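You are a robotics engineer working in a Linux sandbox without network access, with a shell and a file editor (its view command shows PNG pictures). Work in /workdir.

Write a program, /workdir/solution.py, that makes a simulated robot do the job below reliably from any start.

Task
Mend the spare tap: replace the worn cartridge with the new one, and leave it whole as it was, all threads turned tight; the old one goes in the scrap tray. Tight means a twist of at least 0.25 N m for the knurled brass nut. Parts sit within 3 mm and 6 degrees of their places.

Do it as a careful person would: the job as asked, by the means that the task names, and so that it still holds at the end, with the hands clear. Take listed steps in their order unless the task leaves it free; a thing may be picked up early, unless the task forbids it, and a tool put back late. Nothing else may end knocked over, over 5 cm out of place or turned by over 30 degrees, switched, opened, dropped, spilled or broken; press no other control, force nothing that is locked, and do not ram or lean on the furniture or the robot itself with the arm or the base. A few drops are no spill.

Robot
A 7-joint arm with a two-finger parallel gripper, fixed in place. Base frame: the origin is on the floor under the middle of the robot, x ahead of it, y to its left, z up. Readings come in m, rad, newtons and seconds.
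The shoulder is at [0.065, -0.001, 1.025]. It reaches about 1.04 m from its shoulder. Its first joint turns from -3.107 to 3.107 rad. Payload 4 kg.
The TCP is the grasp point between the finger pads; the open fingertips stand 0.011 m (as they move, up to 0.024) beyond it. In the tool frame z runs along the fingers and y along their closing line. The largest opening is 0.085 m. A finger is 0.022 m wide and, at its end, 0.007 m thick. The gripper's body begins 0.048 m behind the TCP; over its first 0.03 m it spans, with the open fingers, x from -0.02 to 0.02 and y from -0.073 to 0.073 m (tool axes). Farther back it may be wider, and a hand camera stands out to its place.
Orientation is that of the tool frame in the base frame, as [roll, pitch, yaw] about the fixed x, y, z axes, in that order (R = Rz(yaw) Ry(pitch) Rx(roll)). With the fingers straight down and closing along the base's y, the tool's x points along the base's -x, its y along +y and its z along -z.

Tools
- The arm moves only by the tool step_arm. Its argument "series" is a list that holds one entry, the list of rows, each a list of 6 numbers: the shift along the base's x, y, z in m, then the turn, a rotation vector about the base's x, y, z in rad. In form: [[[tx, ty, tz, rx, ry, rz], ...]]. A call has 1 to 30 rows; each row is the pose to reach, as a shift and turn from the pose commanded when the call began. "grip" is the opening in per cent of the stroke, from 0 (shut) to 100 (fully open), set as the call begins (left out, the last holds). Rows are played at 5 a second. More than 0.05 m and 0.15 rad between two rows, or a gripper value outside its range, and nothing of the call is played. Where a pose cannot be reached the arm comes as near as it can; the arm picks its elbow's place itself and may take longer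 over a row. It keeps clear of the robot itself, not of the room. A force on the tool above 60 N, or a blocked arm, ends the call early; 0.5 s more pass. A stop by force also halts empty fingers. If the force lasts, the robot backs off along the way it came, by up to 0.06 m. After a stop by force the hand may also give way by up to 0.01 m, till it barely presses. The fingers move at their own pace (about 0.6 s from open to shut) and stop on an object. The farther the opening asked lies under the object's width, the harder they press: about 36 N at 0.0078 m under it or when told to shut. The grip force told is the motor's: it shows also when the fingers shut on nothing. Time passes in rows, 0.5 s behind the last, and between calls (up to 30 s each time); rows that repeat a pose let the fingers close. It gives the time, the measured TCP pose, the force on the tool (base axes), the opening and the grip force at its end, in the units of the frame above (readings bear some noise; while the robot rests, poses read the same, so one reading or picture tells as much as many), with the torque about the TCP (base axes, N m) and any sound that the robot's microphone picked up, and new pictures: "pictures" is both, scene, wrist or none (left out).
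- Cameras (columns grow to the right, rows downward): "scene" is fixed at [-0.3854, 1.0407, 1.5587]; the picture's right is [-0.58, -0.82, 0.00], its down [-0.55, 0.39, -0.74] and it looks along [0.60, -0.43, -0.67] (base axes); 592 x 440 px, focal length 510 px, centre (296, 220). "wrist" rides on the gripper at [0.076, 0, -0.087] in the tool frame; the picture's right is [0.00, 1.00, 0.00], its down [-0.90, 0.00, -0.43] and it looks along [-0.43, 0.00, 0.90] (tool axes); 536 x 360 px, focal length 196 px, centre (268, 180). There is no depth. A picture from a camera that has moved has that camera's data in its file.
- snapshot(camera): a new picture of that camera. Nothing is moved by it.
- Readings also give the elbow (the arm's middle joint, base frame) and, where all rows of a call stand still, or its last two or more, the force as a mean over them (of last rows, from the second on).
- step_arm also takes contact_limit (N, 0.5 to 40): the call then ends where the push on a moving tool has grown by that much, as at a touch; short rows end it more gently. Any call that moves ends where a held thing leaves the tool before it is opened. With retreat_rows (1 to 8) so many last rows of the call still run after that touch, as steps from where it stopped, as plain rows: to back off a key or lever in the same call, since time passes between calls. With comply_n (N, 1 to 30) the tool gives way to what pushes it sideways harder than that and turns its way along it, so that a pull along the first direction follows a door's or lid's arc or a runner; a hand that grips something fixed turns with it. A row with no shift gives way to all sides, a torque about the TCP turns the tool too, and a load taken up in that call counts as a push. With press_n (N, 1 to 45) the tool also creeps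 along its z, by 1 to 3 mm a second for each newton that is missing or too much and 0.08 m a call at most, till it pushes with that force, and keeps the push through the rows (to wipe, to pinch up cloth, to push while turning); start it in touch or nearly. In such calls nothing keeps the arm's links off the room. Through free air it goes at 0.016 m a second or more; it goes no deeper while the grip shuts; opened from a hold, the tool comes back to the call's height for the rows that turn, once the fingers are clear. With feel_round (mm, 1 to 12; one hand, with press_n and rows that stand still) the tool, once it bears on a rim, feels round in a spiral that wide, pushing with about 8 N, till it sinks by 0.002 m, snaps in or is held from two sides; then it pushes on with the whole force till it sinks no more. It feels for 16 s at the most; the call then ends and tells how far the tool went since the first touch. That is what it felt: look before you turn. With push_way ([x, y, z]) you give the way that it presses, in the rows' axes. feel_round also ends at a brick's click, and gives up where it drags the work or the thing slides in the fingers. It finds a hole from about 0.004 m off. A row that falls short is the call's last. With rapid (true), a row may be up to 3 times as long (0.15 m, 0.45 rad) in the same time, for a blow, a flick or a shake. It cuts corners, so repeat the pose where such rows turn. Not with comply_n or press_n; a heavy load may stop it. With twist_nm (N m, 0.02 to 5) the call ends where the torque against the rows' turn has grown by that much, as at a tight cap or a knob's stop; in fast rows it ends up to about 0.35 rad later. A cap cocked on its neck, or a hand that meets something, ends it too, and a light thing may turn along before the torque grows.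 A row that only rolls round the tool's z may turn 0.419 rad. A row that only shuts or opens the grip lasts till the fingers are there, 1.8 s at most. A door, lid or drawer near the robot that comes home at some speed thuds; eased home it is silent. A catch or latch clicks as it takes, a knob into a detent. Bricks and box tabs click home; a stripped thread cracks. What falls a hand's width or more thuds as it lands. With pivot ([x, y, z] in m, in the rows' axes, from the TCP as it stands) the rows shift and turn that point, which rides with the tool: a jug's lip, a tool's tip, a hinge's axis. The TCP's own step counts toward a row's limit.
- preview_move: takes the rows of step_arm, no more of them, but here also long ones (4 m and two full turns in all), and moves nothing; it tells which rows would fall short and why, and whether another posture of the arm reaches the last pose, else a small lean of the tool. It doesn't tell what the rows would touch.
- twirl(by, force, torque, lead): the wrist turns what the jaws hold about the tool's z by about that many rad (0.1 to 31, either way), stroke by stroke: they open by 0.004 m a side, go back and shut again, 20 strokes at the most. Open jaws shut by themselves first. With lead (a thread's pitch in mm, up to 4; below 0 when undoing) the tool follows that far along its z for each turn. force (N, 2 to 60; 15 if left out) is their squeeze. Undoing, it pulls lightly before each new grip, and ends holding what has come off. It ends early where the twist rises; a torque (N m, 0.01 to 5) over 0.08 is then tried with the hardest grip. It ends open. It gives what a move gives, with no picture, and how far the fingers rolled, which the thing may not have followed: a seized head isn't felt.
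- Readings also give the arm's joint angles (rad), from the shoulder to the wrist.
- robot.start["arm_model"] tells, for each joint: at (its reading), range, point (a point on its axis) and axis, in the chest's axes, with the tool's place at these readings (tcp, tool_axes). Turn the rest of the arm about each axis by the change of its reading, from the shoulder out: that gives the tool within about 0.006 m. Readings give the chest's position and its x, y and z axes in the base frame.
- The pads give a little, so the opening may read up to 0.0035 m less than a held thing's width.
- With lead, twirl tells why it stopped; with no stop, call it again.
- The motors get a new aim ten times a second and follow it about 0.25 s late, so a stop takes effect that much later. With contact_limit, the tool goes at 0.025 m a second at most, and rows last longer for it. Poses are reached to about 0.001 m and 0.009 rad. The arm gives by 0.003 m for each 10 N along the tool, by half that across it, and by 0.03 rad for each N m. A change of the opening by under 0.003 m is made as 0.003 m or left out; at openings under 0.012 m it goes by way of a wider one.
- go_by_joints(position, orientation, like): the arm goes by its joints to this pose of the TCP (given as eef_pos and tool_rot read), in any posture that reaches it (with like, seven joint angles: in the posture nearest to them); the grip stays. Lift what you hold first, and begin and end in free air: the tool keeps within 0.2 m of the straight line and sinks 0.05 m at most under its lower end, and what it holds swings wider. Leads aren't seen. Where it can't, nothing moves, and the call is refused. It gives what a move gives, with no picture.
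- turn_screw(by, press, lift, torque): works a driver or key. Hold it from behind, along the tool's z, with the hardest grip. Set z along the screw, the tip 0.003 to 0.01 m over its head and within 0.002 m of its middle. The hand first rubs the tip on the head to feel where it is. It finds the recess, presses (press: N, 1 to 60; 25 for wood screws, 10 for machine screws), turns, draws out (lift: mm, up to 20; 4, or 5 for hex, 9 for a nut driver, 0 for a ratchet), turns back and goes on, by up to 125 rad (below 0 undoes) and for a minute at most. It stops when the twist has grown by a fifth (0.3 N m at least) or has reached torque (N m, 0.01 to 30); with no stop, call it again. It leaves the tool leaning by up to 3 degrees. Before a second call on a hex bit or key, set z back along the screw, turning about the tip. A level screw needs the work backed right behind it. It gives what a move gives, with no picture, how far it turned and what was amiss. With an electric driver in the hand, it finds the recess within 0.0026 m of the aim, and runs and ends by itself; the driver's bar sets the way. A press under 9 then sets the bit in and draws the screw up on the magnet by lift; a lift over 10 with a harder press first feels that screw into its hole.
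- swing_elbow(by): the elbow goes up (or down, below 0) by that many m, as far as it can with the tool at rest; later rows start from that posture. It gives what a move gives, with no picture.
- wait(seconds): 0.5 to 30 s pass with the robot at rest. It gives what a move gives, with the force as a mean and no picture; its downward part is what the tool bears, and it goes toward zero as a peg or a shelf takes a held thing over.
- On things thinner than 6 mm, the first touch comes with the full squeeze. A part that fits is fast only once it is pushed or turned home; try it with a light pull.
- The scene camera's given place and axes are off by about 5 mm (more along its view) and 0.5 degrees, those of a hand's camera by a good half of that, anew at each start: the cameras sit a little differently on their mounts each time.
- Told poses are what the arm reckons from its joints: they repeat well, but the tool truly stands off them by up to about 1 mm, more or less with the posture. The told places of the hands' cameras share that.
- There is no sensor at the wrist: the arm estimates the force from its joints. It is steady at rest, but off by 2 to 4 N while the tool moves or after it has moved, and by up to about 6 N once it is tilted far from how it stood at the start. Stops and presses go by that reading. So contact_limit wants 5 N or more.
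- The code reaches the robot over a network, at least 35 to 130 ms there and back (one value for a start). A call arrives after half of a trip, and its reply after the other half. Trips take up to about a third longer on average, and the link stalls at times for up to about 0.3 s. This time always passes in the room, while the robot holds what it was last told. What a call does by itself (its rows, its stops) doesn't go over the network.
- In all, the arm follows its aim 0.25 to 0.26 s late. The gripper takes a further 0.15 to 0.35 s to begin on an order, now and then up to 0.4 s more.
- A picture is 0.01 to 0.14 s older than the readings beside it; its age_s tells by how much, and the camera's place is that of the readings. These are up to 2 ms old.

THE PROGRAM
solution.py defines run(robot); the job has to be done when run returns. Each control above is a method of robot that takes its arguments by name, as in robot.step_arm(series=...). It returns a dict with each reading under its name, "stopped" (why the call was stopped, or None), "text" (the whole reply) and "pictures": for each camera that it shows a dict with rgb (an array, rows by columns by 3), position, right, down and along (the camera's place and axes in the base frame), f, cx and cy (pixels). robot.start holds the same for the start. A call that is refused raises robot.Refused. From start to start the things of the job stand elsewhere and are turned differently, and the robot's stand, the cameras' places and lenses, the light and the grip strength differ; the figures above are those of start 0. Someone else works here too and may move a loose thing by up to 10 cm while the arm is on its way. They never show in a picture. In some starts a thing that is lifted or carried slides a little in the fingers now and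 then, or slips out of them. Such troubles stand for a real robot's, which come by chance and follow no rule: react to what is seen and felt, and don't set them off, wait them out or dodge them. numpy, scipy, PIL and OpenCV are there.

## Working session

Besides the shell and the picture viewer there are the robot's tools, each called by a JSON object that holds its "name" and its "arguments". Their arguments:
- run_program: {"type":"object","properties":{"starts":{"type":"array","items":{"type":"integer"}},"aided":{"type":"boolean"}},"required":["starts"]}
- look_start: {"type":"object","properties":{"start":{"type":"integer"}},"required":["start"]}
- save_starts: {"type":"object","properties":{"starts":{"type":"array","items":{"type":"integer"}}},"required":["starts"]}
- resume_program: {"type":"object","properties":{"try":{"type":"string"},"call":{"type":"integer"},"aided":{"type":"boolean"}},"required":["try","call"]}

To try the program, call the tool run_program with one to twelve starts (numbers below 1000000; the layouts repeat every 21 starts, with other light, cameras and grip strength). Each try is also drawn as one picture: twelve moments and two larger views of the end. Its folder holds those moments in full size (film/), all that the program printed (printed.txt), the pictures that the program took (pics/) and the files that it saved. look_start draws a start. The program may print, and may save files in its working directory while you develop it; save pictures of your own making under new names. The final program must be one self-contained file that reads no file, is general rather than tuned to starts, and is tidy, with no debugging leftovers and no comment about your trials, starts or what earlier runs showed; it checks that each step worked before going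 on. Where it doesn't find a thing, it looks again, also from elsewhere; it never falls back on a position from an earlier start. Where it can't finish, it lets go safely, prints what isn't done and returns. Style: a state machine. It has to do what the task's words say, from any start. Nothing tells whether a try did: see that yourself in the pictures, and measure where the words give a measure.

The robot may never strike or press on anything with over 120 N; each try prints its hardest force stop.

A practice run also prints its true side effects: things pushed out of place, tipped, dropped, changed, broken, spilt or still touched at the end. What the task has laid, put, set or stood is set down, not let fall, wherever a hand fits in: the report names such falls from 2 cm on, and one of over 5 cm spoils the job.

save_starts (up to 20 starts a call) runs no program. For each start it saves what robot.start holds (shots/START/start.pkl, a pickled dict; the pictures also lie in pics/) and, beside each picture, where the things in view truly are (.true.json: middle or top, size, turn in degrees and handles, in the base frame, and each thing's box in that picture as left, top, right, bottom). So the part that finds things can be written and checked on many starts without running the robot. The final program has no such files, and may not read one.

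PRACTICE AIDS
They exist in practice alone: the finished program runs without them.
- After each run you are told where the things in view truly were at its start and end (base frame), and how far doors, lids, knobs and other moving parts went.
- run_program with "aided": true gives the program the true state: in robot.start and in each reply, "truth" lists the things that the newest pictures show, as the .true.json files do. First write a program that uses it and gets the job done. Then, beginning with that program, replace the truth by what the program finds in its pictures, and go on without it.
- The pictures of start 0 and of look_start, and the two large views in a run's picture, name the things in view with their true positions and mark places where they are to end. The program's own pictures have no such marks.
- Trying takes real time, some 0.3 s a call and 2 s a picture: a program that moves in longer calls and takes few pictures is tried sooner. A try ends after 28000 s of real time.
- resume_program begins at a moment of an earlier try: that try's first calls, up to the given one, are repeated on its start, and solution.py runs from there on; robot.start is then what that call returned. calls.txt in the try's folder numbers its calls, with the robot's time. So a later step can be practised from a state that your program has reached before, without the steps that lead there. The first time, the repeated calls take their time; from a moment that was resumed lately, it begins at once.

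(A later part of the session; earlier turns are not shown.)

{"name": "run_program", "arguments": {"starts": [100,101,102,103,104,105,106,107,108,109,110,111], "aided": true}}

```text
start 100: the program ran to its end; ended at 586 s after 376 calls; force stops 0; side effects: tp worn was dropped, not set down; tp new was dropped, not set down; tp lever was dropped, not set down; tp nut was dropped, not set down; picture: runs/030_start100/film.png
truly, at the start (base frame, m): spare tap middle [0.175, 0.517, 0.806], turned -74.0 degrees; new cartridge middle [0.017, 0.815, 0.781], turned -74.0 degrees; chrome dome middle [0.19, 0.465, 0.879], turned -74.0 degrees; tap lever middle [0.181, 0.496, 0.918], turned -74.0 degrees; scrap top [0.385, 0.359, 0.744], turned -36.0 degrees; scrap tray middle [0.385, 0.359, 0.755], turned -36.0 degrees
truly, at the end (base frame, m): spare tap middle [0.175, 0.516, 0.806], turned -74.0 degrees; new cartridge middle [0.1, 0.4, 0.758], turned 105.0 degrees; knurled brass nut middle [0.475, 0.427, 0.755], turned 24.0 degrees; chrome dome middle [0.296, 0.506, 0.761], turned -74.0 degrees; tap lever middle [0.585, 0.731, 0.752], turned -71.0 degrees; worn cartridge middle [0.342, 0.447, 0.758], turned 124.0 degrees; scrap top [0.386, 0.358, 0.744], turned -36.0 degrees; scrap tray middle [0.386, 0.358, 0.755], turned -36.0 degrees
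lever False ([0.585, 0.731, 0.752], 176)
dome False ([0.298, 0.505, 0.761], 0)
nut False ([0.475, 0.427, 0.755], 0)
washer False ([0.292, 0.46, 0.742], 0)
worn cartridge True ([0.195, 0.449, 0.895], 38)
worn cartridge False ([0.342, 0.447, 0.758], 90)
new cartridge False ([0.1, 0.4, 0.758], 90)

start 101: the program ran to its end; ended at 577 s after 374 calls; force stops 0; side effects: tp worn was dropped, not set down; picture: runs/030_start101/film.png
truly, at the start (base frame, m): spare tap middle [0.353, 0.57, 0.806], turned -83.0 degrees; new cartridge middle [0.167, 0.865, 0.781], turned -120.0 degrees; chrome dome middle [0.36, 0.517, 0.879], turned -83.0 degrees; tap lever middle [0.356, 0.549, 0.918], turned -83.0 degrees; scrap top [0.645, 0.311, 0.744], turned -38.0 degrees
truly, at the end (base frame, m): spare tap middle [0.353, 0.57, 0.806], turned -83.0 degrees; new cartridge middle [0.298, 0.67, 0.798], turned 172.0 degrees; red washer middle [0.45, 0.534, 0.742], turned -81.0 degrees; knurled brass nut middle [0.598, 0.544, 0.755], turned 158.0 degrees; chrome dome middle [0.51, 0.374, 0.761], turned -101.0 degrees; tap lever middle [0.509, 0.464, 0.752], turned 79.0 degrees; worn cartridge middle [0.26, 0.539, 0.758], turned -135.0 degrees; scrap top [0.645, 0.311, 0.744], turned -38.0 degrees; spares insert middle [0.199, 0.853, 0.744], turned -31.0 degrees; tap leaflet middle [0.503, 0.99, 0.873], turned -51.0 degrees
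lever True ([0.509, 0.464, 0.752], 176)
dome True ([0.345, 0.512, 0.901], 35)
dome False ([0.51, 0.374, 0.761], 0)
nut False ([0.598, 0.544, 0.755], 180)
washer False ([0.45, 0.534, 0.742], 180)
worn cartridge True ([0.26, 0.539, 0.758], 90)
new cartridge False ([0.298, 0.67, 0.798], 90)

start 102: the program crashed; ended at 198 s after 132 calls; force stops 0; side effects: tp dome is still touched; picture: runs/030_start102/film.png
truly, at the start (base frame, m): spare tap middle [0.231, 0.613, 0.806], turned -8.0 degrees; new cartridge middle [0.073, 0.815, 0.781], turned -130.0 degrees; chrome dome middle [0.284, 0.606, 0.879], turned -8.0 degrees; tap lever middle [0.252, 0.611, 0.918], turned -8.0 degrees; scrap top [0.448, 0.338, 0.744], turned -42.0 degrees; scrap tray middle [0.448, 0.338, 0.755], turned -42.0 degrees
truly, at the end (base frame, m): spare tap middle [0.231, 0.613, 0.806], turned -8.0 degrees; knurled brass nut middle [0.284, 0.606, 0.876], turned -2.0 degrees; chrome dome middle [0.285, 0.596, 0.905], turned -2.0 degrees; tap lever middle [0.308, 0.773, 0.752], turned -76.0 degrees; worn cartridge middle [0.284, 0.606, 0.88], turned -8.0 degrees; scrap top [0.448, 0.338, 0.744], turned -42.0 degrees; spares insert middle [0.084, 0.781, 0.744], turned -45.0 degrees; scrap tray middle [0.448, 0.338, 0.755], turned -42.0 degrees; tap leaflet middle [0.292, 0.965, 0.873], turned -40.0 degrees
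lever True ([0.308, 0.773, 0.752], 176)
dome True ([0.281, 0.598, 0.903], 22)
Traceback (most recent call last):
  File "solution.py", line 1468, in run
    j.track_down=lambda *x:None; j.settle()
                                 ~~~~~~~~^^
  File "solution.py", line 1385, in settle
    arm.set_gap(part.width - .003)
    ~~~~~~~~~~~^^^^^^^^^^^^^^^^^^^
  File "solution.py", line 687, in set_gap
    self.play([np.zeros(6)], gap)
    ~~~~~~~~~^^^^^^^^^^^^^^^^^^^^
  File "solution.py", line 591, in play
    raise Mishap(f'the arm was stopped: {stopped}')
<run_path>.Mishap: the arm was stopped: stopped in row 1: the held thing left the tool; the commanded pose is now the measured one

start 103: the program ran to its end; ended at 622 s after 389 calls; force stops 0; side effects: none; picture: runs/030_start103/film.png
truly, at the start (base frame, m): spare tap middle [0.381, 0.567, 0.806], turned -5.0 degrees; new cartridge middle [0.193, 0.731, 0.781], turned -88.0 degrees; chrome dome middle [0.434, 0.562, 0.879], turned -5.0 degrees; tap lever middle [0.402, 0.565, 0.918], turned -5.0 degrees; scrap top [0.583, 0.284, 0.744], turned -35.0 degrees
truly, at the end (base frame, m): spare tap middle [0.381, 0.567, 0.806], turned -5.0 degrees; new cartridge middle [0.193, 0.731, 0.781], turned -88.0 degrees; red washer middle [0.539, 0.479, 0.747], turned -22.0 degrees; knurled brass nut middle [0.495, 0.385, 0.755], turned 107.0 degrees; chrome dome middle [0.444, 0.464, 0.761], turned -5.0 degrees; tap lever middle [0.535, 0.457, 0.752], turned 174.0 degrees; worn cartridge middle [0.442, 0.562, 0.88], turned -158.0 degrees; scrap top [0.583, 0.284, 0.744], turned -35.0 degrees; scrap tray middle [0.583, 0.284, 0.755], turned -35.0 degrees; spares insert middle [0.16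, 0.727, 0.744], turned -63.0 degrees; tap leaflet middle [0.434, 0.962, 0.873], turned -48.0 degrees
lever False ([0.535, 0.457, 0.752], 176)
dome False ([0.444, 0.464, 0.761], 0)
nut False ([0.495, 0.385, 0.755], 0)
washer True ([0.429, 0.563, 0.891], 26)
washer False ([0.539, 0.479, 0.747], 17)
worn cartridge True ([0.454, 0.562, 0.891], 61)

start 104: the program ran to its end; ended at 294 s after 185 calls; force stops 0; side effects: none; picture: runs/030_start104/film.png
truly, at the start (base frame, m): spare tap middle [0.315, 0.466, 0.806], turned -64.0 degrees; new cartridge middle [-0.038, 0.659, 0.781], turned 102.0 degrees; chrome dome middle [0.338, 0.418, 0.879], turned -64.0 degrees; tap lever middle [0.325, 0.447, 0.918], turned -64.0 degrees; scrap top [0.453, 0.18, 0.744], turned -30.0 degrees; scrap tray middle [0.453, 0.18, 0.755], turned -30.0 degrees
truly, at the end (base frame, m): spare tap middle [0.315, 0.465, 0.806], turned -65.0 degrees; new cartridge middle [-0.038, 0.659, 0.781], turned 102.0 degrees; knurled brass nut middle [0.338, 0.417, 0.876], turned -64.0 degrees; chrome dome middle [0.347, 0.414, 0.901], turned -66.0 degrees; tap lever middle [0.364, 0.206, 0.752], turned 67.0 degrees; scrap top [0.458, 0.163, 0.744], turned -26.0 degrees; scrap tray middle [0.458, 0.163, 0.755], turned -26.0 degrees
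lever True ([0.364, 0.206, 0.752], 176)
dome True ([0.35, 0.408, 0.901], 34)

start 105: the program ran to its end; ended at 472 s after 299 calls; force stops 0; side effects: tp new on the floor; tp worn was dropped, not set down; tp new was dropped, not set down; tp nut was dropped, not set down; tp lever was dropped, not set down; picture: runs/030_start105/film.png
truly, at the start (base frame, m): spare tap middle [0.288, 0.573, 0.806], turned -65.0 degrees; new cartridge middle [0.061, 0.843, 0.781], turned -40.0 degrees; chrome dome middle [0.31, 0.524, 0.879], turned -65.0 degrees; tap lever middle [0.297, 0.553, 0.918], turned -65.0 degrees; scrap top [0.495, 0.389, 0.744], turned -66.0 degrees
truly, at the end (base frame, m): spare tap middle [0.288, 0.573, 0.806], turned -65.0 degrees; red washer middle [0.442, 0.527, 0.742], turned -41.0 degrees; knurled brass nut middle [0.646, 0.428, 0.755], turned 105.0 degrees; chrome dome middle [0.716, 0.983, 0.768], turned -12.0 degrees; tap lever middle [0.574, 0.734, 0.752], turned 17.0 degrees; worn cartridge middle [0.406, 0.595, 0.776], turned -42.0 degrees; scrap top [0.495, 0.389, 0.744], turned -66.0 degrees; scrap tray middle [0.495, 0.389, 0.755], turned -66.0 degrees
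lever False ([0.574, 0.734, 0.752], 176)
dome True ([0.716, 0.983, 0.768], 90)
nut False ([0.646, 0.428, 0.755], 180)
washer False ([0.442, 0.527, 0.742], 180)
worn cartridge False ([0.406, 0.595, 0.776], 0)
new cartridge False ([-0.948, -0.456, 0.018], 90)

start 106: the program ran to its end; ended at 484 s after 316 calls; force stops 0; side effects: tp worn was dropped, not set down; picture: runs/030_start106/film.png
truly, at the start (base frame, m): spare tap middle [0.286, 0.541, 0.806], turned -15.0 degrees; new cartridge middle [0.058, 0.686, 0.781], turned 54.0 degrees; chrome dome middle [0.338, 0.528, 0.879], turned -15.0 degrees; tap lever middle [0.307, 0.536, 0.918], turned -15.0 degrees; scrap top [0.499, 0.261, 0.744], turned -46.0 degrees
truly, at the end (base frame, m): spare tap middle [0.287, 0.541, 0.806], turned -15.0 degrees; new cartridge middle [0.06, 0.687, 0.781], turned 55.0 degrees; red washer middle [0.494, 0.395, 0.742], turned 45.0 degrees; knurled brass nut middle [0.387, 0.495, 0.795], turned 96.0 degrees; chrome dome middle [0.431, 0.468, 0.761], turned -13.0 degrees; tap lever middle [0.226, 0.66, 0.752], turned -5.0 degrees; worn cartridge middle [0.418, 0.639, 0.776], turned 137.0 degrees; scrap top [0.499, 0.261, 0.744], turned -46.0 degrees; spares insert middle [0.075, 0.718, 0.744], turned -7.0 degrees; tap leaflet middle [0.299, 0.886, 0.873], turned -40.0 degrees
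lever True ([0.226, 0.66, 0.752], 176)
dome False ([0.431, 0.468, 0.761], 0)
nut False ([0.387, 0.495, 0.795], 0)
washer False ([0.494, 0.395, 0.742], 180)
worn cartridge True ([0.418, 0.639, 0.776], 0)
new cartridge False ([0.06, 0.687, 0.781], 0)

start 107: the program ran to its end; ended at 935 s after 574 calls; force stops 0; side effects: none; picture: runs/030_start107/film.png
truly, at the start (base frame, m): spare tap middle [0.199, 0.471, 0.806], turned 13.0 degrees; new cartridge middle [0.063, 0.63, 0.781], turned -13.0 degrees; chrome dome middle [0.251, 0.483, 0.879], turned 13.0 degrees; tap lever middle [0.219, 0.476, 0.918], turned 13.0 degrees; scrap top [0.479, 0.162, 0.744], turned -70.0 degrees
truly, at the end (base frame, m): spare tap middle [0.198, 0.468, 0.806], turned 19.0 degrees; new cartridge middle [0.063, 0.63, 0.781], turned -13.0 degrees; red washer middle [0.326, 0.416, 0.742], turned 0.0 degrees; knurled brass nut middle [0.219, 0.669, 0.755], turned 7.0 degrees; chrome dome middle [0.363, 0.496, 0.761], turned -77.0 degrees; tap lever middle [0.423, 0.431, 0.752], turned 156.0 degrees; worn cartridge middle [0.25, 0.478, 0.88], turned 5.0 degrees; scrap top [0.479, 0.162, 0.744], turned -70.0 degrees; spares insert middle [0.042, 0.671, 0.744], turned -17.0 degrees; tap leaflet middle [0.342, 0.866, 0.873], turned -41.0 degrees
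lever True ([0.22, 0.476, 0.919], 0)
lever False ([0.422, 0.431, 0.752], 176)
dome True ([0.251, 0.489, 0.902], 16)
dome False ([0.25, 0.483, 0.881], 0)
dome False ([0.363, 0.496, 0.761], 180)
nut True ([0.251, 0.484, 0.882], 0)
nut False ([0.219, 0.669, 0.755], 180)
washer False ([0.326, 0.416, 0.742], 0)
worn cartridge True ([0.253, 0.465, 0.891], 60)

start 108: the program ran to its end; ended at 783 s after 461 calls; force stops 0; side effects: tp lever on the floor; picture: runs/030_start108/film.png
truly, at the start (base frame, m): spare tap middle [0.345, 0.534, 0.806], turned -58.0 degrees; new cartridge middle [0.12, 0.813, 0.781], turned 163.0 degrees; chrome dome middle [0.373, 0.488, 0.879], turned -58.0 degrees; tap lever middle [0.356, 0.516, 0.918], turned -58.0 degrees; scrap top [0.563, 0.352, 0.744], turned -34.0 degrees
truly, at the end (base frame, m): spare tap middle [0.345, 0.534, 0.806], turned -55.0 degrees; new cartridge middle [0.12, 0.813, 0.781], turned 163.0 degrees; red washer middle [0.408, 0.444, 0.782], turned -55.0 degrees; knurled brass nut middle [0.504, 0.483, 0.755], turned 33.0 degrees; chrome dome middle [0.651, 0.566, 0.761], turned -18.0 degrees; worn cartridge middle [0.383, 0.489, 0.88], turned -165.0 degrees; scrap top [0.563, 0.352, 0.744], turned -34.0 degrees; scrap tray middle [0.563, 0.352, 0.755], turned -34.0 degrees
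lever True ([0.393, 0.414, 0.012], 176)
dome True ([0.367, 0.49, 0.902], 18)
dome False ([0.651, 0.566, 0.761], 0)
nut True ([0.376, 0.491, 0.883], 5)
nut False ([0.504, 0.483, 0.755], 0)
washer False ([0.408, 0.444, 0.782], 0)
worn cartridge True ([0.392, 0.478, 0.89], 62)

start 109: the program ran to its end; ended at 291 s after 186 calls; force stops 0; side effects: none; picture: runs/030_start109/film.png
truly, at the start (base frame, m): spare tap middle [0.302, 0.501, 0.806], turned -23.0 degrees; new cartridge middle [-0.031, 0.716, 0.781], turned 135.0 degrees; chrome dome middle [0.351, 0.48, 0.879], turned -23.0 degrees; tap lever middle [0.321, 0.493, 0.918], turned -23.0 degrees; scrap top [0.403, 0.212, 0.744], turned -51.0 degrees; scrap tray middle [0.403, 0.212, 0.755], turned -51.0 degrees
truly, at the end (base frame, m): spare tap middle [0.302, 0.501, 0.806], turned -23.0 degrees; new cartridge middle [-0.031, 0.716, 0.781], turned 135.0 degrees; knurled brass nut middle [0.351, 0.48, 0.876], turned -22.0 degrees; chrome dome middle [0.354, 0.472, 0.902], turned -19.0 degrees; tap lever middle [0.207, 0.45, 0.757], turned -20.0 degrees; scrap top [0.403, 0.212, 0.744], turned -51.0 degrees; scrap tray middle [0.403, 0.212, 0.755], turned -51.0 degrees; tap leaflet middle [0.299, 0.886, 0.873], turned -54.0 degrees
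lever True ([0.207, 0.45, 0.757], 90)
dome True ([0.353, 0.466, 0.901], 34)

start 110: the program ran to its end; ended at 625 s after 396 calls; force stops 0; side effects: tp worn was dropped, not set down; tp new was dropped, not set down; tp lever was dropped, not set down; tp nut was dropped, not set down; picture: runs/030_start110/film.png
truly, at the start (base frame, m): spare tap middle [0.251, 0.44, 0.806], turned -46.0 degrees; new cartridge middle [-0.004, 0.725, 0.781], turned -22.0 degrees; chrome dome middle [0.288, 0.401, 0.879], turned -46.0 degrees; tap lever middle [0.266, 0.425, 0.918], turned -46.0 degrees; scrap top [0.443, 0.244, 0.744], turned -62.0 degrees
truly, at the end (base frame, m): spare tap middle [0.251, 0.44, 0.806], turned -46.0 degrees; new cartridge middle [0.401, 0.426, 0.758], turned 48.0 degrees; red washer middle [0.297, 0.527, 0.742], turned -145.0 degrees; knurled brass nut middle [0.457, 0.38, 0.755], turned 69.0 degrees; chrome dome middle [0.518, 0.459, 0.761], turned 72.0 degrees; tap lever middle [0.371, 0.53, 0.756], turned -49.0 degrees; worn cartridge middle [0.387, 0.313, 0.757], turned -71.0 degrees; scrap top [0.443, 0.244, 0.744], turned -62.0 degrees; scrap tray middle [0.443, 0.244, 0.755], turned -62.0 degrees
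lever True ([0.369, 0.529, 0.756], 0)
dome False ([0.518, 0.459, 0.761], 180)
nut False ([0.45, 0.381, 0.755], 0)
washer True ([0.293, 0.402, 0.891], 26)
washer False ([0.297, 0.527, 0.742], 180)
worn cartridge False ([0.387, 0.313, 0.757], 90)
new cartridge False ([0.401, 0.426, 0.758], 90)

start 111: the program ran to its end; ended at 600 s after 371 calls; force stops 0; side effects: tp worn was dropped, not set down; picture: runs/030_start111/film.png
truly, at the start (base frame, m): spare tap middle [0.37, 0.621, 0.806], turned -49.0 degrees; new cartridge middle [0.044, 0.736, 0.781], turned -43.0 degrees; chrome dome middle [0.404, 0.58, 0.879], turned -49.0 degrees; tap lever middle [0.383, 0.605, 0.918], turned -49.0 degrees; scrap top [0.458, 0.314, 0.744], turned -79.0 degrees; scrap tray middle [0.458, 0.314, 0.755], turned -79.0 degrees
truly, at the end (base frame, m): spare tap middle [0.37, 0.621, 0.806], turned -49.0 degrees; new cartridge middle [0.048, 0.676, 0.762], turned 6.0 degrees; red washer middle [0.501, 0.45, 0.742], turned -46.0 degrees; knurled brass nut middle [0.478, 0.491, 0.755], turned 63.0 degrees; chrome dome middle [0.556, 0.397, 0.761], turned 131.0 degrees; tap lever middle [0.277, 0.805, 0.752], turned -18.0 degrees; worn cartridge middle [0.528, 0.539, 0.758], turned -50.0 degrees; scrap top [0.458, 0.314, 0.744], turned -79.0 degrees; spares insert middle [0.044, 0.735, 0.744], turned -43.0 degrees
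lever True ([0.277, 0.805, 0.752], 176)
dome False ([0.556, 0.397, 0.761], 180)
nut False ([0.477, 0.491, 0.755], 0)
washer True ([0.405, 0.58, 0.884], 0)
washer False ([0.501, 0.45, 0.742], 0)
worn cartridge True ([0.528, 0.539, 0.758], 90)
new cartridge True ([0.048, 0.676, 0.762], 90)
```

```bash
cd /workdir; ls; wc -l dev.py
```

```text
aided1.py
aided2.py
collect.py
dev.py
dev_v1.py
dev_v2.py
dev_v3.py
dev_v4.py
dev_v5.py
drops.py
lib0.py
mont.py
pics
pk.py
pl.sh
restore.py
runs
shim.py
shots
solution.py
start0
tmp
vis.py
1412 dev.py
```

```bash
cd /workdir; sed -n 1,420p dev.py
```

```text
"""Mend the spare tap: take it apart, scrap the worn cartridge and rebuild it round the new one.

The job is a state machine (class Job). Things are found by matching their outlines and colours
in the wrist camera's pictures; seats are found by touch. Lengths are in m, angles in rad.
"""
import math
from collections import Counter
from contextlib import suppress
from copy import copy
from dataclasses import dataclass, field, replace
from enum import Enum, auto

import cv2
import numpy as np
from scipy.optimize import least_squares
from scipy.spatial.transform import Rotation

UP = np.array([0.0, 0.0, 1.0])
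TABLE = 0.74                # height of the table top
CRUISE = TABLE + 0.23       # TCP height at which a held part clears the tap
SHOULDER = np.array([0.06, 0.0, 1.025])
WRIST = 0.31                # from the TCP back to the wrist
REACH = 0.725               # from the shoulder to the wrist
STROKE = 0.085              # widest opening of the fingers
FINGERTIP = 0.023           # how far nearly shut fingers stand beyond the TCP
PITCH = 0.0015              # of the nut's thread
THREAD = 8 * math.pi        # turning from snug to off
TORQUES = 4 * (0.35,) + 3 * (0.3,)      # N m for the nut: over the 0.25 asked for, and less once the fingers slip
BOARD = 0.036               # thickness of the tap's board
BOARD_CORNERS = np.array([[-.075, -.065, 0], [.165, -.065, 0], [.165, .065, 0], [-.075, .065, 0]])
UPRIGHT, LYING, INVERTED = 0.0, math.pi / 2, math.pi
SURE = 0.30                 # score from which a match is believed
LIKELY = 0.24               # from which it is worth a closer look
FAINT = 0.18                # and from which it confirms what is already known
NEARBY = 0.015              # how far round its known place a close look searches for a thing


class Mishap(Exception):
    """A step went wrong; the job can go on after a fresh look."""


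class Stuck(Exception):
    """The job cannot go on."""


# ---------------------------------------------------------------- shapes of the tap and its parts

@dataclass(frozen=True, eq=False)
class Shape:
    """A thing described about its axis, with heights counted from its foot."""
    drums: tuple = ()       # solid cylinders: radius, bottom, top
    rings: tuple = ()       # circular edges: radius, height
    colours: tuple = ()     # circles on coloured faces: colour, radius, height
    lines: tuple = ()       # straight edges, x pointing ahead: two ends
    axes: np.ndarray = field(default_factory=lambda: np.eye(3))     # how it is turned and
    foot: np.ndarray = field(default_factory=lambda: np.zeros(3))   # shifted from its anchor

    def raised(self, by):
        return Shape(tuple((r, low + by, high + by) for r, low, high in self.drums),
                     tuple((r, z + by) for r, z in self.rings),
                     tuple((name, r, z + by) for name, r, z in self.colours),
                     tuple((a + by * UP, b + by * UP) for a, b in self.lines))

    def under(self, top):
        """This shape with another on it, whose colours are the ones that show."""
        return Shape(self.drums + top.drums, self.rings + top.rings, top.colours, self.lines + top.lines)

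    @property
    def top(self):
        return max(z * self.axes[2, 2] for _, z in self.rings) + self.foot[2]

    def showing(self, points, eye):
        """Which of its own points are not behind one of its drums, for an eye given from its anchor."""
        ray = (eye - self.foot) @ self.axes - points + 1e-9
        nearest = -(points * ray)[:, :2].sum(1) / (ray[:, :2] ** 2).sum(1)
        behind = np.zeros(len(points), bool)
        for radius, low, high in self.drums:
            ends = [np.maximum((z - points[:, 2]) / ray[:, 2], 0) for z in (low + .0003, high - .0012)]
            enter, leave = np.sort(ends, axis=0)
            passing = points + ray * np.clip(nearest, enter, leave)[:, None]
            behind |= (leave > 0) & (np.hypot(passing[:, 0], passing[:, 1]) < radius - .0003)
        return ~behind

    def outline(self, eye, spacing=.002):
        """Points and tangents of the edges and silhouettes that an eye sees, all given from the anchor."""
        pieces = [circle(r, z, spacing) for r, z in self.rings] + [segment(a, b, spacing) for a, b in self.lines]
        own_eye = (eye - self.foot) @ self.axes
        away, bearing = math.hypot(*own_eye[:2]), math.atan2(own_eye[1], own_eye[0])
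        for radius, low, high in self.drums:
            for side in (-1, 1) if away > 1.3 * radius else ():
                foot = radius * ahead(bearing + side * math.acos(radius / away))
                foreshortened = np.linalg.norm(own_eye - high * UP) / away
                pieces.append(segment(foot + low * UP, foot + high * UP, spacing * foreshortened))
        points, tangents = (np.vstack(x) for x in zip(*pieces))
        seen = self.showing(points, eye)
        return self.foot + points[seen] @ self.axes.T, tangents[seen] @ self.axes.T

    def patches(self, eye):
        """The coloured faces that an eye sees, as a colour and points."""
        for name, radius, z in self.colours:
            points = circle(radius, z, radius / 2)[0]
            points = points[self.showing(points, eye)]
            if len(points):
                yield name, self.foot + points @ self.axes.T


@dataclass(frozen=True, eq=False)
class Part:
    name: str
    shape: Shape
    toppled: Shape          # its looks from the side and from below
    width: float
    seat: float             # height of its foot over the table when it is home on the tap
    grip: float             # height of the TCP over its foot when it is held upright
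    waist: float            # how far from its foot it is gripped when it has toppled
    proud: float = 0.0      # how far it rests above its seat until it is pressed or screwed home
    squeeze: float = 0.0    # opening to ask for when gripping it
    room: float = 0.018     # extra opening with which the fingers go round it
    press_gap: float = 0.0  # opening with which the fingertips press it home, if it snaps on
    standing: Shape = None  # its looks on the table, if its side mirrors the wood too well to be seen

    @property
    def height(self):
        return self.shape.top

    def waist_height(self, tilt):
        return {UPRIGHT: self.waist, LYING: self.width / 2, INVERTED: self.height - self.waist}[tilt]

    def resting(self, tilt, heading, twist=0.0):
        """Its shape when tipped toward heading, anchored on the table under its waist."""
        if tilt == UPRIGHT:
            return self.standing or self.shape
        axes = Rotation.from_euler('ZYZ', [heading, tilt, twist]).as_matrix()
        return replace(self.toppled, axes=axes, foot=self.waist_height(tilt) * UP - self.waist * axes[:, 2])


def mirrored(x0, z0, x1, z1, y):
    return tuple(((x0, side, z0), (x1, side, z1)) for side in (-y, y))


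CARTRIDGE = Shape(((.0174, 0, .038), (.0123, .038, .046), (.006, .046, .071)),
                  ((.0174, 0), (.0174, .038), (.0123, .046), (.006, .071)))
BROWN_CARTRIDGE = replace(CARTRIDGE, colours=(('ivory', .003, .071), ('ivory', .006, .064)))
BLUE_CARTRIDGE = replace(CARTRIDGE, colours=(('blue', .0175, .024), ('blue', .015, .038), ('blue', .009, .046)))
RING = Shape(((.018, 0, .004),), ((.018, .001), (.018, .004), (.013, .004)), (('red', .0155, .004),))
NUT_TOP = Shape(((.0243, 0, .029),), ((.0243, 0), (.0243, .029), (.0125, .0298)),
                (('brass', .016, .0298), ('brass', .021, .0298)))
NUT_SIDE = NUT_TOP.under(Shape(rings=((.021, 0),), colours=(('brass', .0244, .015), ('brass', .017, 0))))
DOME_TOP = Shape(((.028, 0, .0365), (.0245, .0365, .0415)), ((.028, 0), (.028, .0365), (.0105, .043)),
                 (('grey', .015, .043), ('grey', .02, .043)))
DOME_CAP = Shape(rings=((.027, .038), (.0105, .043)), colours=DOME_TOP.colours)
DOME_SIDE = DOME_TOP.under(Shape(rings=((.0255, 0),)))
HUB_TOP = Shape(rings=((.01775, .025), (.006, .0255)), colours=(('dot', .0035, .0255), ('grey', .012, .025)))
HUB = Shape(((.022, 0, .020), (.01775, .020, .025)), ((.022, 0), (.022, .020))).under(HUB_TOP)
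HANDLE = Shape(lines=mirrored(.028, .0235, .080, .032, .006))
HUB_SIDE = HUB.under(HANDLE).under(Shape(rings=((.0065, 0),)))

WORN = Part('worn cartridge', BROWN_CARTRIDGE, BROWN_CARTRIDGE, width=.0347, seat=.104, grip=.053, waist=.019)
NEW = Part('new cartridge', BLUE_CARTRIDGE, BLUE_CARTRIDGE, width=.0347, seat=.104, grip=.053, waist=.019)
WASHER = Part('washer', RING, RING, width=.036, seat=.142, grip=.0235, waist=.002, squeeze=.033, room=.009)
NUT = Part('nut', NUT_TOP, NUT_SIDE, width=.0485, seat=.1207, grip=.0253, waist=.016, proud=.006)
DOME = Part('dome', DOME_TOP, DOME_SIDE, width=.056, seat=.118, grip=.037, waist=.019, proud=.0015, press_gap=.022,
            standing=DOME_CAP)
LEVER = Part('lever', HUB, HUB_SIDE, width=.044, seat=.161, grip=.025, waist=.001, proud=.0015, press_gap=.014)
BODY = Shape(((.026, .036, .120), (.021, .120, .132)), ((.026, .120), (.021, .132), (.01775, .132)))
SPOUT = Shape(lines=mirrored(.04, .083, .14, .118, .011) + mirrored(-.07, .036, .15, .036, .064)
              + (((-.075, -.06, .036), (-.075, .06, .036)),))
AS_FOUND = [WORN, WASHER, NUT, DOME, LEVER]
MENDED = [NEW, WASHER, NUT, DOME, LEVER]


def tap_shape(stack, proud=0.0):
    """The tap with these parts on it, the last of them by proud above its seat."""
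    shape = BODY
    for part in stack:
        shape = shape.under(part.shape.raised(part.seat + proud * (part is stack[-1])))
    return shape


# ---------------------------------------------------------------- geometry

def wrap(angle):
    return (angle + math.pi) % (2 * math.pi) - math.pi


def ahead(heading):
    return np.array([math.cos(heading), math.sin(heading), 0.0])


def at_height(point, z):
    return np.array([point[0], point[1], z])


def apart(a, b):
    """Level distance."""
    return np.linalg.norm((a - b)[..., :2], axis=-1)


def azimuth(point):
    return math.atan2(point[1] - SHOULDER[1], point[0] - SHOULDER[0])


def spin(angle):
    return np.array([ahead(angle), ahead(angle + math.pi / 2), UP]).T


def frame(heading, lean=0.0):
    """Tool axes with the camera's side toward heading and the fingers leaning that way from straight down."""
    cos, sin = math.cos(lean), math.sin(lean)
    return spin(heading) @ [[cos, 0, sin], [0, -1, 0], [sin, 0, -cos]]


def lookout(direction):
    """The place of the TCP from which the wrist camera oversees the table."""
    return at_height(SHOULDER + .43 * ahead(direction), TABLE + .37)


def wrist_offset(point, heading, lean):
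    return point - WRIST * frame(heading, lean)[:, 2] - SHOULDER


def within_reach(point, heading, lean=0.0):
    """The point, drawn toward the robot as far as the arm needs it."""
    wrist = wrist_offset(point, heading, lean)
    excess = 1 - math.sqrt(REACH ** 2 - wrist[2] ** 2) / math.hypot(*wrist[:2])
    return point - max(excess, 0) * at_height(wrist, 0)


def from_segment(points, a, b):
    """Level distance of points from the segment a-b."""
    along, offset = (b - a)[..., :2], (points - a)[..., :2]
    share = np.clip((offset * along).sum(-1) / ((along * along).sum(-1) + 1e-12), 0, 1)
    return apart(offset, share[..., None] * along)


def circle(radius, z, spacing):
    """Points and tangents."""
    a = np.linspace(0, 2 * math.pi, max(8, int(2 * math.pi * radius / spacing)), endpoint=False)
    return np.c_[radius * np.cos(a), radius * np.sin(a), np.full(len(a), z)], np.c_[-np.sin(a), np.cos(a), 0 * a]


def post(foot, radius, height):
    """Points round the two ends of an upright cylinder."""
    return foot + np.vstack([circle(radius, z, radius / 2)[0] for z in (0, height)])


def segment(a, b, spacing):
    """Points and tangents."""
    along = np.subtract(b, a)
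    length = np.linalg.norm(along)
    n = max(2, int(length / spacing))
    return a + np.outer((np.arange(n) + .5) / n, along), np.tile(along / length, (n, 1))


# ---------------------------------------------------------------- seeing

def ramp(x, zero, one):
    return np.clip((x - zero) / (one - zero), 0, 1)


def sample(image, pixels):
    """The image's values at any array of pixel positions; zero outside it."""
    flat = np.ascontiguousarray(pixels.reshape(-1, 2), 'f4')
    padded = np.pad(flat, ((0, -len(flat) % 1024), (0, 0))).reshape(-1, 1024, 2)
    values = cv2.remap(image, padded, None, cv2.INTER_LINEAR).reshape(-1, *image.shape[2:])
    return values[:len(flat)].reshape(pixels.shape[:-1] + image.shape[2:])


def white_balance(picture):
    """What to add to the logarithms of red, green and blue to give the table's wood its usual colour."""
    r, g, b = np.log(cv2.GaussianBlur(picture['rgb'].astype('f4'), (0, 0), 1) + 4).transpose(2, 0, 1)
    wood = (r - b > .45) & (r - g < .6) & (g > 3.9)
    if wood.mean() < .02:
        return np.zeros(3)
    return np.array([.27 - np.median((r - g)[wood]), 0, np.median((g - b)[wood]) - .42])


@dataclass
class Match:
    score: float
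    point: np.ndarray       # where the shape's anchor is
    turn: float             # how far it had to be turned about the vertical


class Camera:
    """A picture's projection, with a correction of the camera's mount (shift and turn in its own axes)."""

    def __init__(self, picture, mount):
        axes = np.c_[picture['right'], picture['down'], picture['along']]
        self.eye = np.array(picture['position']) + axes @ mount[:3]
        self.axes = axes @ Rotation.from_rotvec(mount[3:]).as_matrix()
        self.focal = picture['f']
        self.centre = np.array([picture['cx'], picture['cy']]) - .5

    def project(self, points):
        local = (points - self.eye) @ self.axes
        return self.centre + self.focal * local[..., :2] / np.maximum(local[..., 2:], 1e-3)


class View(Camera):
    """A picture prepared for matching shapes in it."""

    def __init__(self, picture, mount, balance):
        super().__init__(picture, mount)
        self.picture = picture
        rgb = cv2.GaussianBlur(picture['rgb'].astype('f4'), (0, 0), .7)
        brightness = cv2.GaussianBlur(rgb, (0, 0), 5).mean(2, keepdims=True) + 20
        gx, gy = (cv2.Scharr(rgb, -1, *way) / (32 * brightness) for way in ((1, 0), (0, 1)))
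        self.gradients = np.dstack([(gx * gx).sum(2), (gx * gy).sum(2), (gy * gy).sum(2)])
        r, g, b = (np.log(rgb + 4) + balance.astype('f4')).transpose(2, 0, 1)
        self.colours = {
            'red': ramp(r - g, .5, .8) * ramp(g - b, .5, .3),
            'blue': ramp(b - r, .3, .7),
            'brass': np.maximum(ramp(g - b, .7, 1.05), ramp(rgb[..., 1], 200, 240)),
            'grey': ramp(np.abs(r - b), .55, .3),
            'ivory': ramp(np.abs(r - g - .09), .13, .06) * ramp(np.abs(g - b - .25), .15, .07),
            'dot': np.maximum(ramp(r - g, .25, .5) * ramp(g - b, .35, .2), ramp(b - r, .15, .45)),
            'wood': ramp(r - b, .2, .6) * ramp(r - g, .6, .5) * ramp(g, 3.4, 3.7),
        }

    def without(self, solids):
        """This view with no edges on the convex hulls of the given clouds of points."""
        mask = np.zeros(self.gradients.shape[:2], 'u1')
        for points in solids:
            points = points[(points - self.eye) @ self.axes[:, 2] > .02]
            if len(points):
                cv2.fillConvexPoly(mask, cv2.convexHull(self.project(points).round().astype('i4')), 1)
        view = copy(self)
        view.gradients = self.gradients * (cv2.dilate(mask, np.ones((5, 5))) == 0)[..., None]
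        return view

    def colour(self, name, points):
        return sample(self.colours[name], self.project(points))

    def wood_round(self, point):
        """The share of wood that shows a hand's width round a point."""
        return self.colour('wood', point + circle(.11, 0, .02)[0]).mean()

    def normals(self, points, tangents):
        pixels = self.project(points)
        along = self.project(points + 1e-4 * tangents) - pixels
        return pixels, along[..., ::-1] * [-1, 1] / np.maximum(np.linalg.norm(along, axis=-1, keepdims=True), 1e-9)

    def edges(self, pixels, normals):
        """The contrast across the normals, and how much that looks like an edge running this way (0 to 1)."""
        xx, xy, yy = np.moveaxis(sample(self.gradients, pixels), -1, 0)
        nx, ny = normals[..., 0], normals[..., 1]
        across = np.maximum(nx * nx * xx + 2 * nx * ny * xy + ny * ny * yy, 0)
        clean = np.maximum(np.sqrt(across) - np.sqrt(np.maximum(xx + yy - across, 0)), 0)
        return np.sqrt(across), clean / (clean + .05)

    def nearest_edges(self, points, tangents, slack):
        """For each outline point the edge beside it: its pixel, its normal and its weight."""
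        pixels, normals = self.normals(points, tangents)
        offsets = np.arange(-4, 4.1, .5)
        contrast, likeness = self.edges(pixels[:, None] + offsets[:, None] * normals[:, None], normals[:, None])
        before, middle, after = contrast[:, :-2], contrast[:, 1:-1], contrast[:, 2:]
        peak = (middle > before) & (middle >= after)
        where = offsets[1:-1] + peak * .25 * (after - before) / np.maximum(2 * middle - before - after, 1e-9)
        weight = peak * likeness[:, 1:-1] * np.exp(-.5 * (where / slack) ** 2)
        best = np.arange(len(points)), weight.argmax(1)
        return pixels + where[best][:, None] * normals, normals, weight[best]

    def align(self, points, tangents, pose, spread):
        """Draw an outline onto the picture's edges; returns the parameters and a score.

        pose maps parameters, which start at zero and may vary by about spread, to an origin and axes.
        """
        def posed(q):
            origin, axes = pose(q)
            return origin + points @ axes.T, tangents @ axes.T

        def miss(q):
            return ((self.project(posed(q)[0]) - targets) * normals).sum(1)

        q, spread = np.zeros(len(spread)), np.array(spread)
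        for slack in (2, 1.5, 1.2, 1, .8, .8, .7, .7, .7):
            targets, normals, weight = self.nearest_edges(*posed(q), slack)
            now = miss(q)
            slope = np.stack([(miss(q + .01 * step) - now) / .01 for step in np.diag(spread)], 1)
            weighted = slope.T * weight / 2
            q = q - spread * np.linalg.solve(weighted @ slope + np.eye(len(q)), weighted @ now + q / spread)
        return q, weight.mean()

    def tint(self, shape, anchors):
        """For each place of the anchor, how well the shape's coloured faces show their colours (0 to 1)."""
        shares = [self.colour(name, anchors[:, None] + points).mean(1)
                  for name, points in shape.patches(self.eye - anchors.mean(0))]
        return np.mean(shares, 0) if shares else np.ones(len(anchors))

    def match(self, shape, anchor, play):
        """Fit a shape that is very near anchor, at a height that is known to about play."""
        round_about = abs(shape.axes[2, 2]) > .9 and not shape.lines
        q, score = self.align(*shape.outline(self.eye - anchor), lambda q: (anchor + q[:3], spin(q[3])),
                              (.005, .005, play, 1e-6 if round_about else .1))
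        tint = self.tint(replace(shape, axes=spin(q[3]) @ shape.axes), anchor + q[None, :3])[0]
        return Match(score * (.4 + .6 * tint), anchor + q[:3], q[3])

    def scan(self, shape, centre, reach):
        """The likeliest places of a shape within reach of centre, as a rough score and an anchor."""
        step = 1.4 * (self.eye[2] - centre[2] - shape.top) / self.focal
        n = int(reach / step) + 1
        grid = centre + step * np.dstack([*np.mgrid[-n:n + 1, -n:n + 1], np.zeros((2 * n + 1, 2 * n + 1))])
        scores = np.zeros(grid.shape[:2], 'f4')
        for i in range(0, len(grid), 32):
            for j in range(0, len(grid), 32):
                tile = np.s_[i:i + 32, j:j + 32]
                anchors = grid[tile].reshape(-1, 3)
                if reach > NEARBY and self.wood_round(anchors.mean(0)) < .1:
                    continue
                tint = self.tint(shape, anchors)
                if reach <= NEARBY or tint.max() > .15:
                    points, tangents = shape.outline(self.eye - anchors.mean(0), 4 * step)
                    likeness = self.edges(*self.normals(anchors[:, None] + points, tangents))[1].mean(1)
                    scores[tile] = (likeness * (.4 + .6 * tint)).reshape(scores[tile].shape)
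        peaks = np.argwhere(scores == cv2.dilate(scores, np.ones((5, 5))))
        return [(scores[i, j], grid[i, j]) for i, j in peaks[np.argsort(-scores[tuple(peaks.T)])[:6]]]

    def search(self, shape, centre, reach, play):
        """The best match of a shape within reach of centre."""
```

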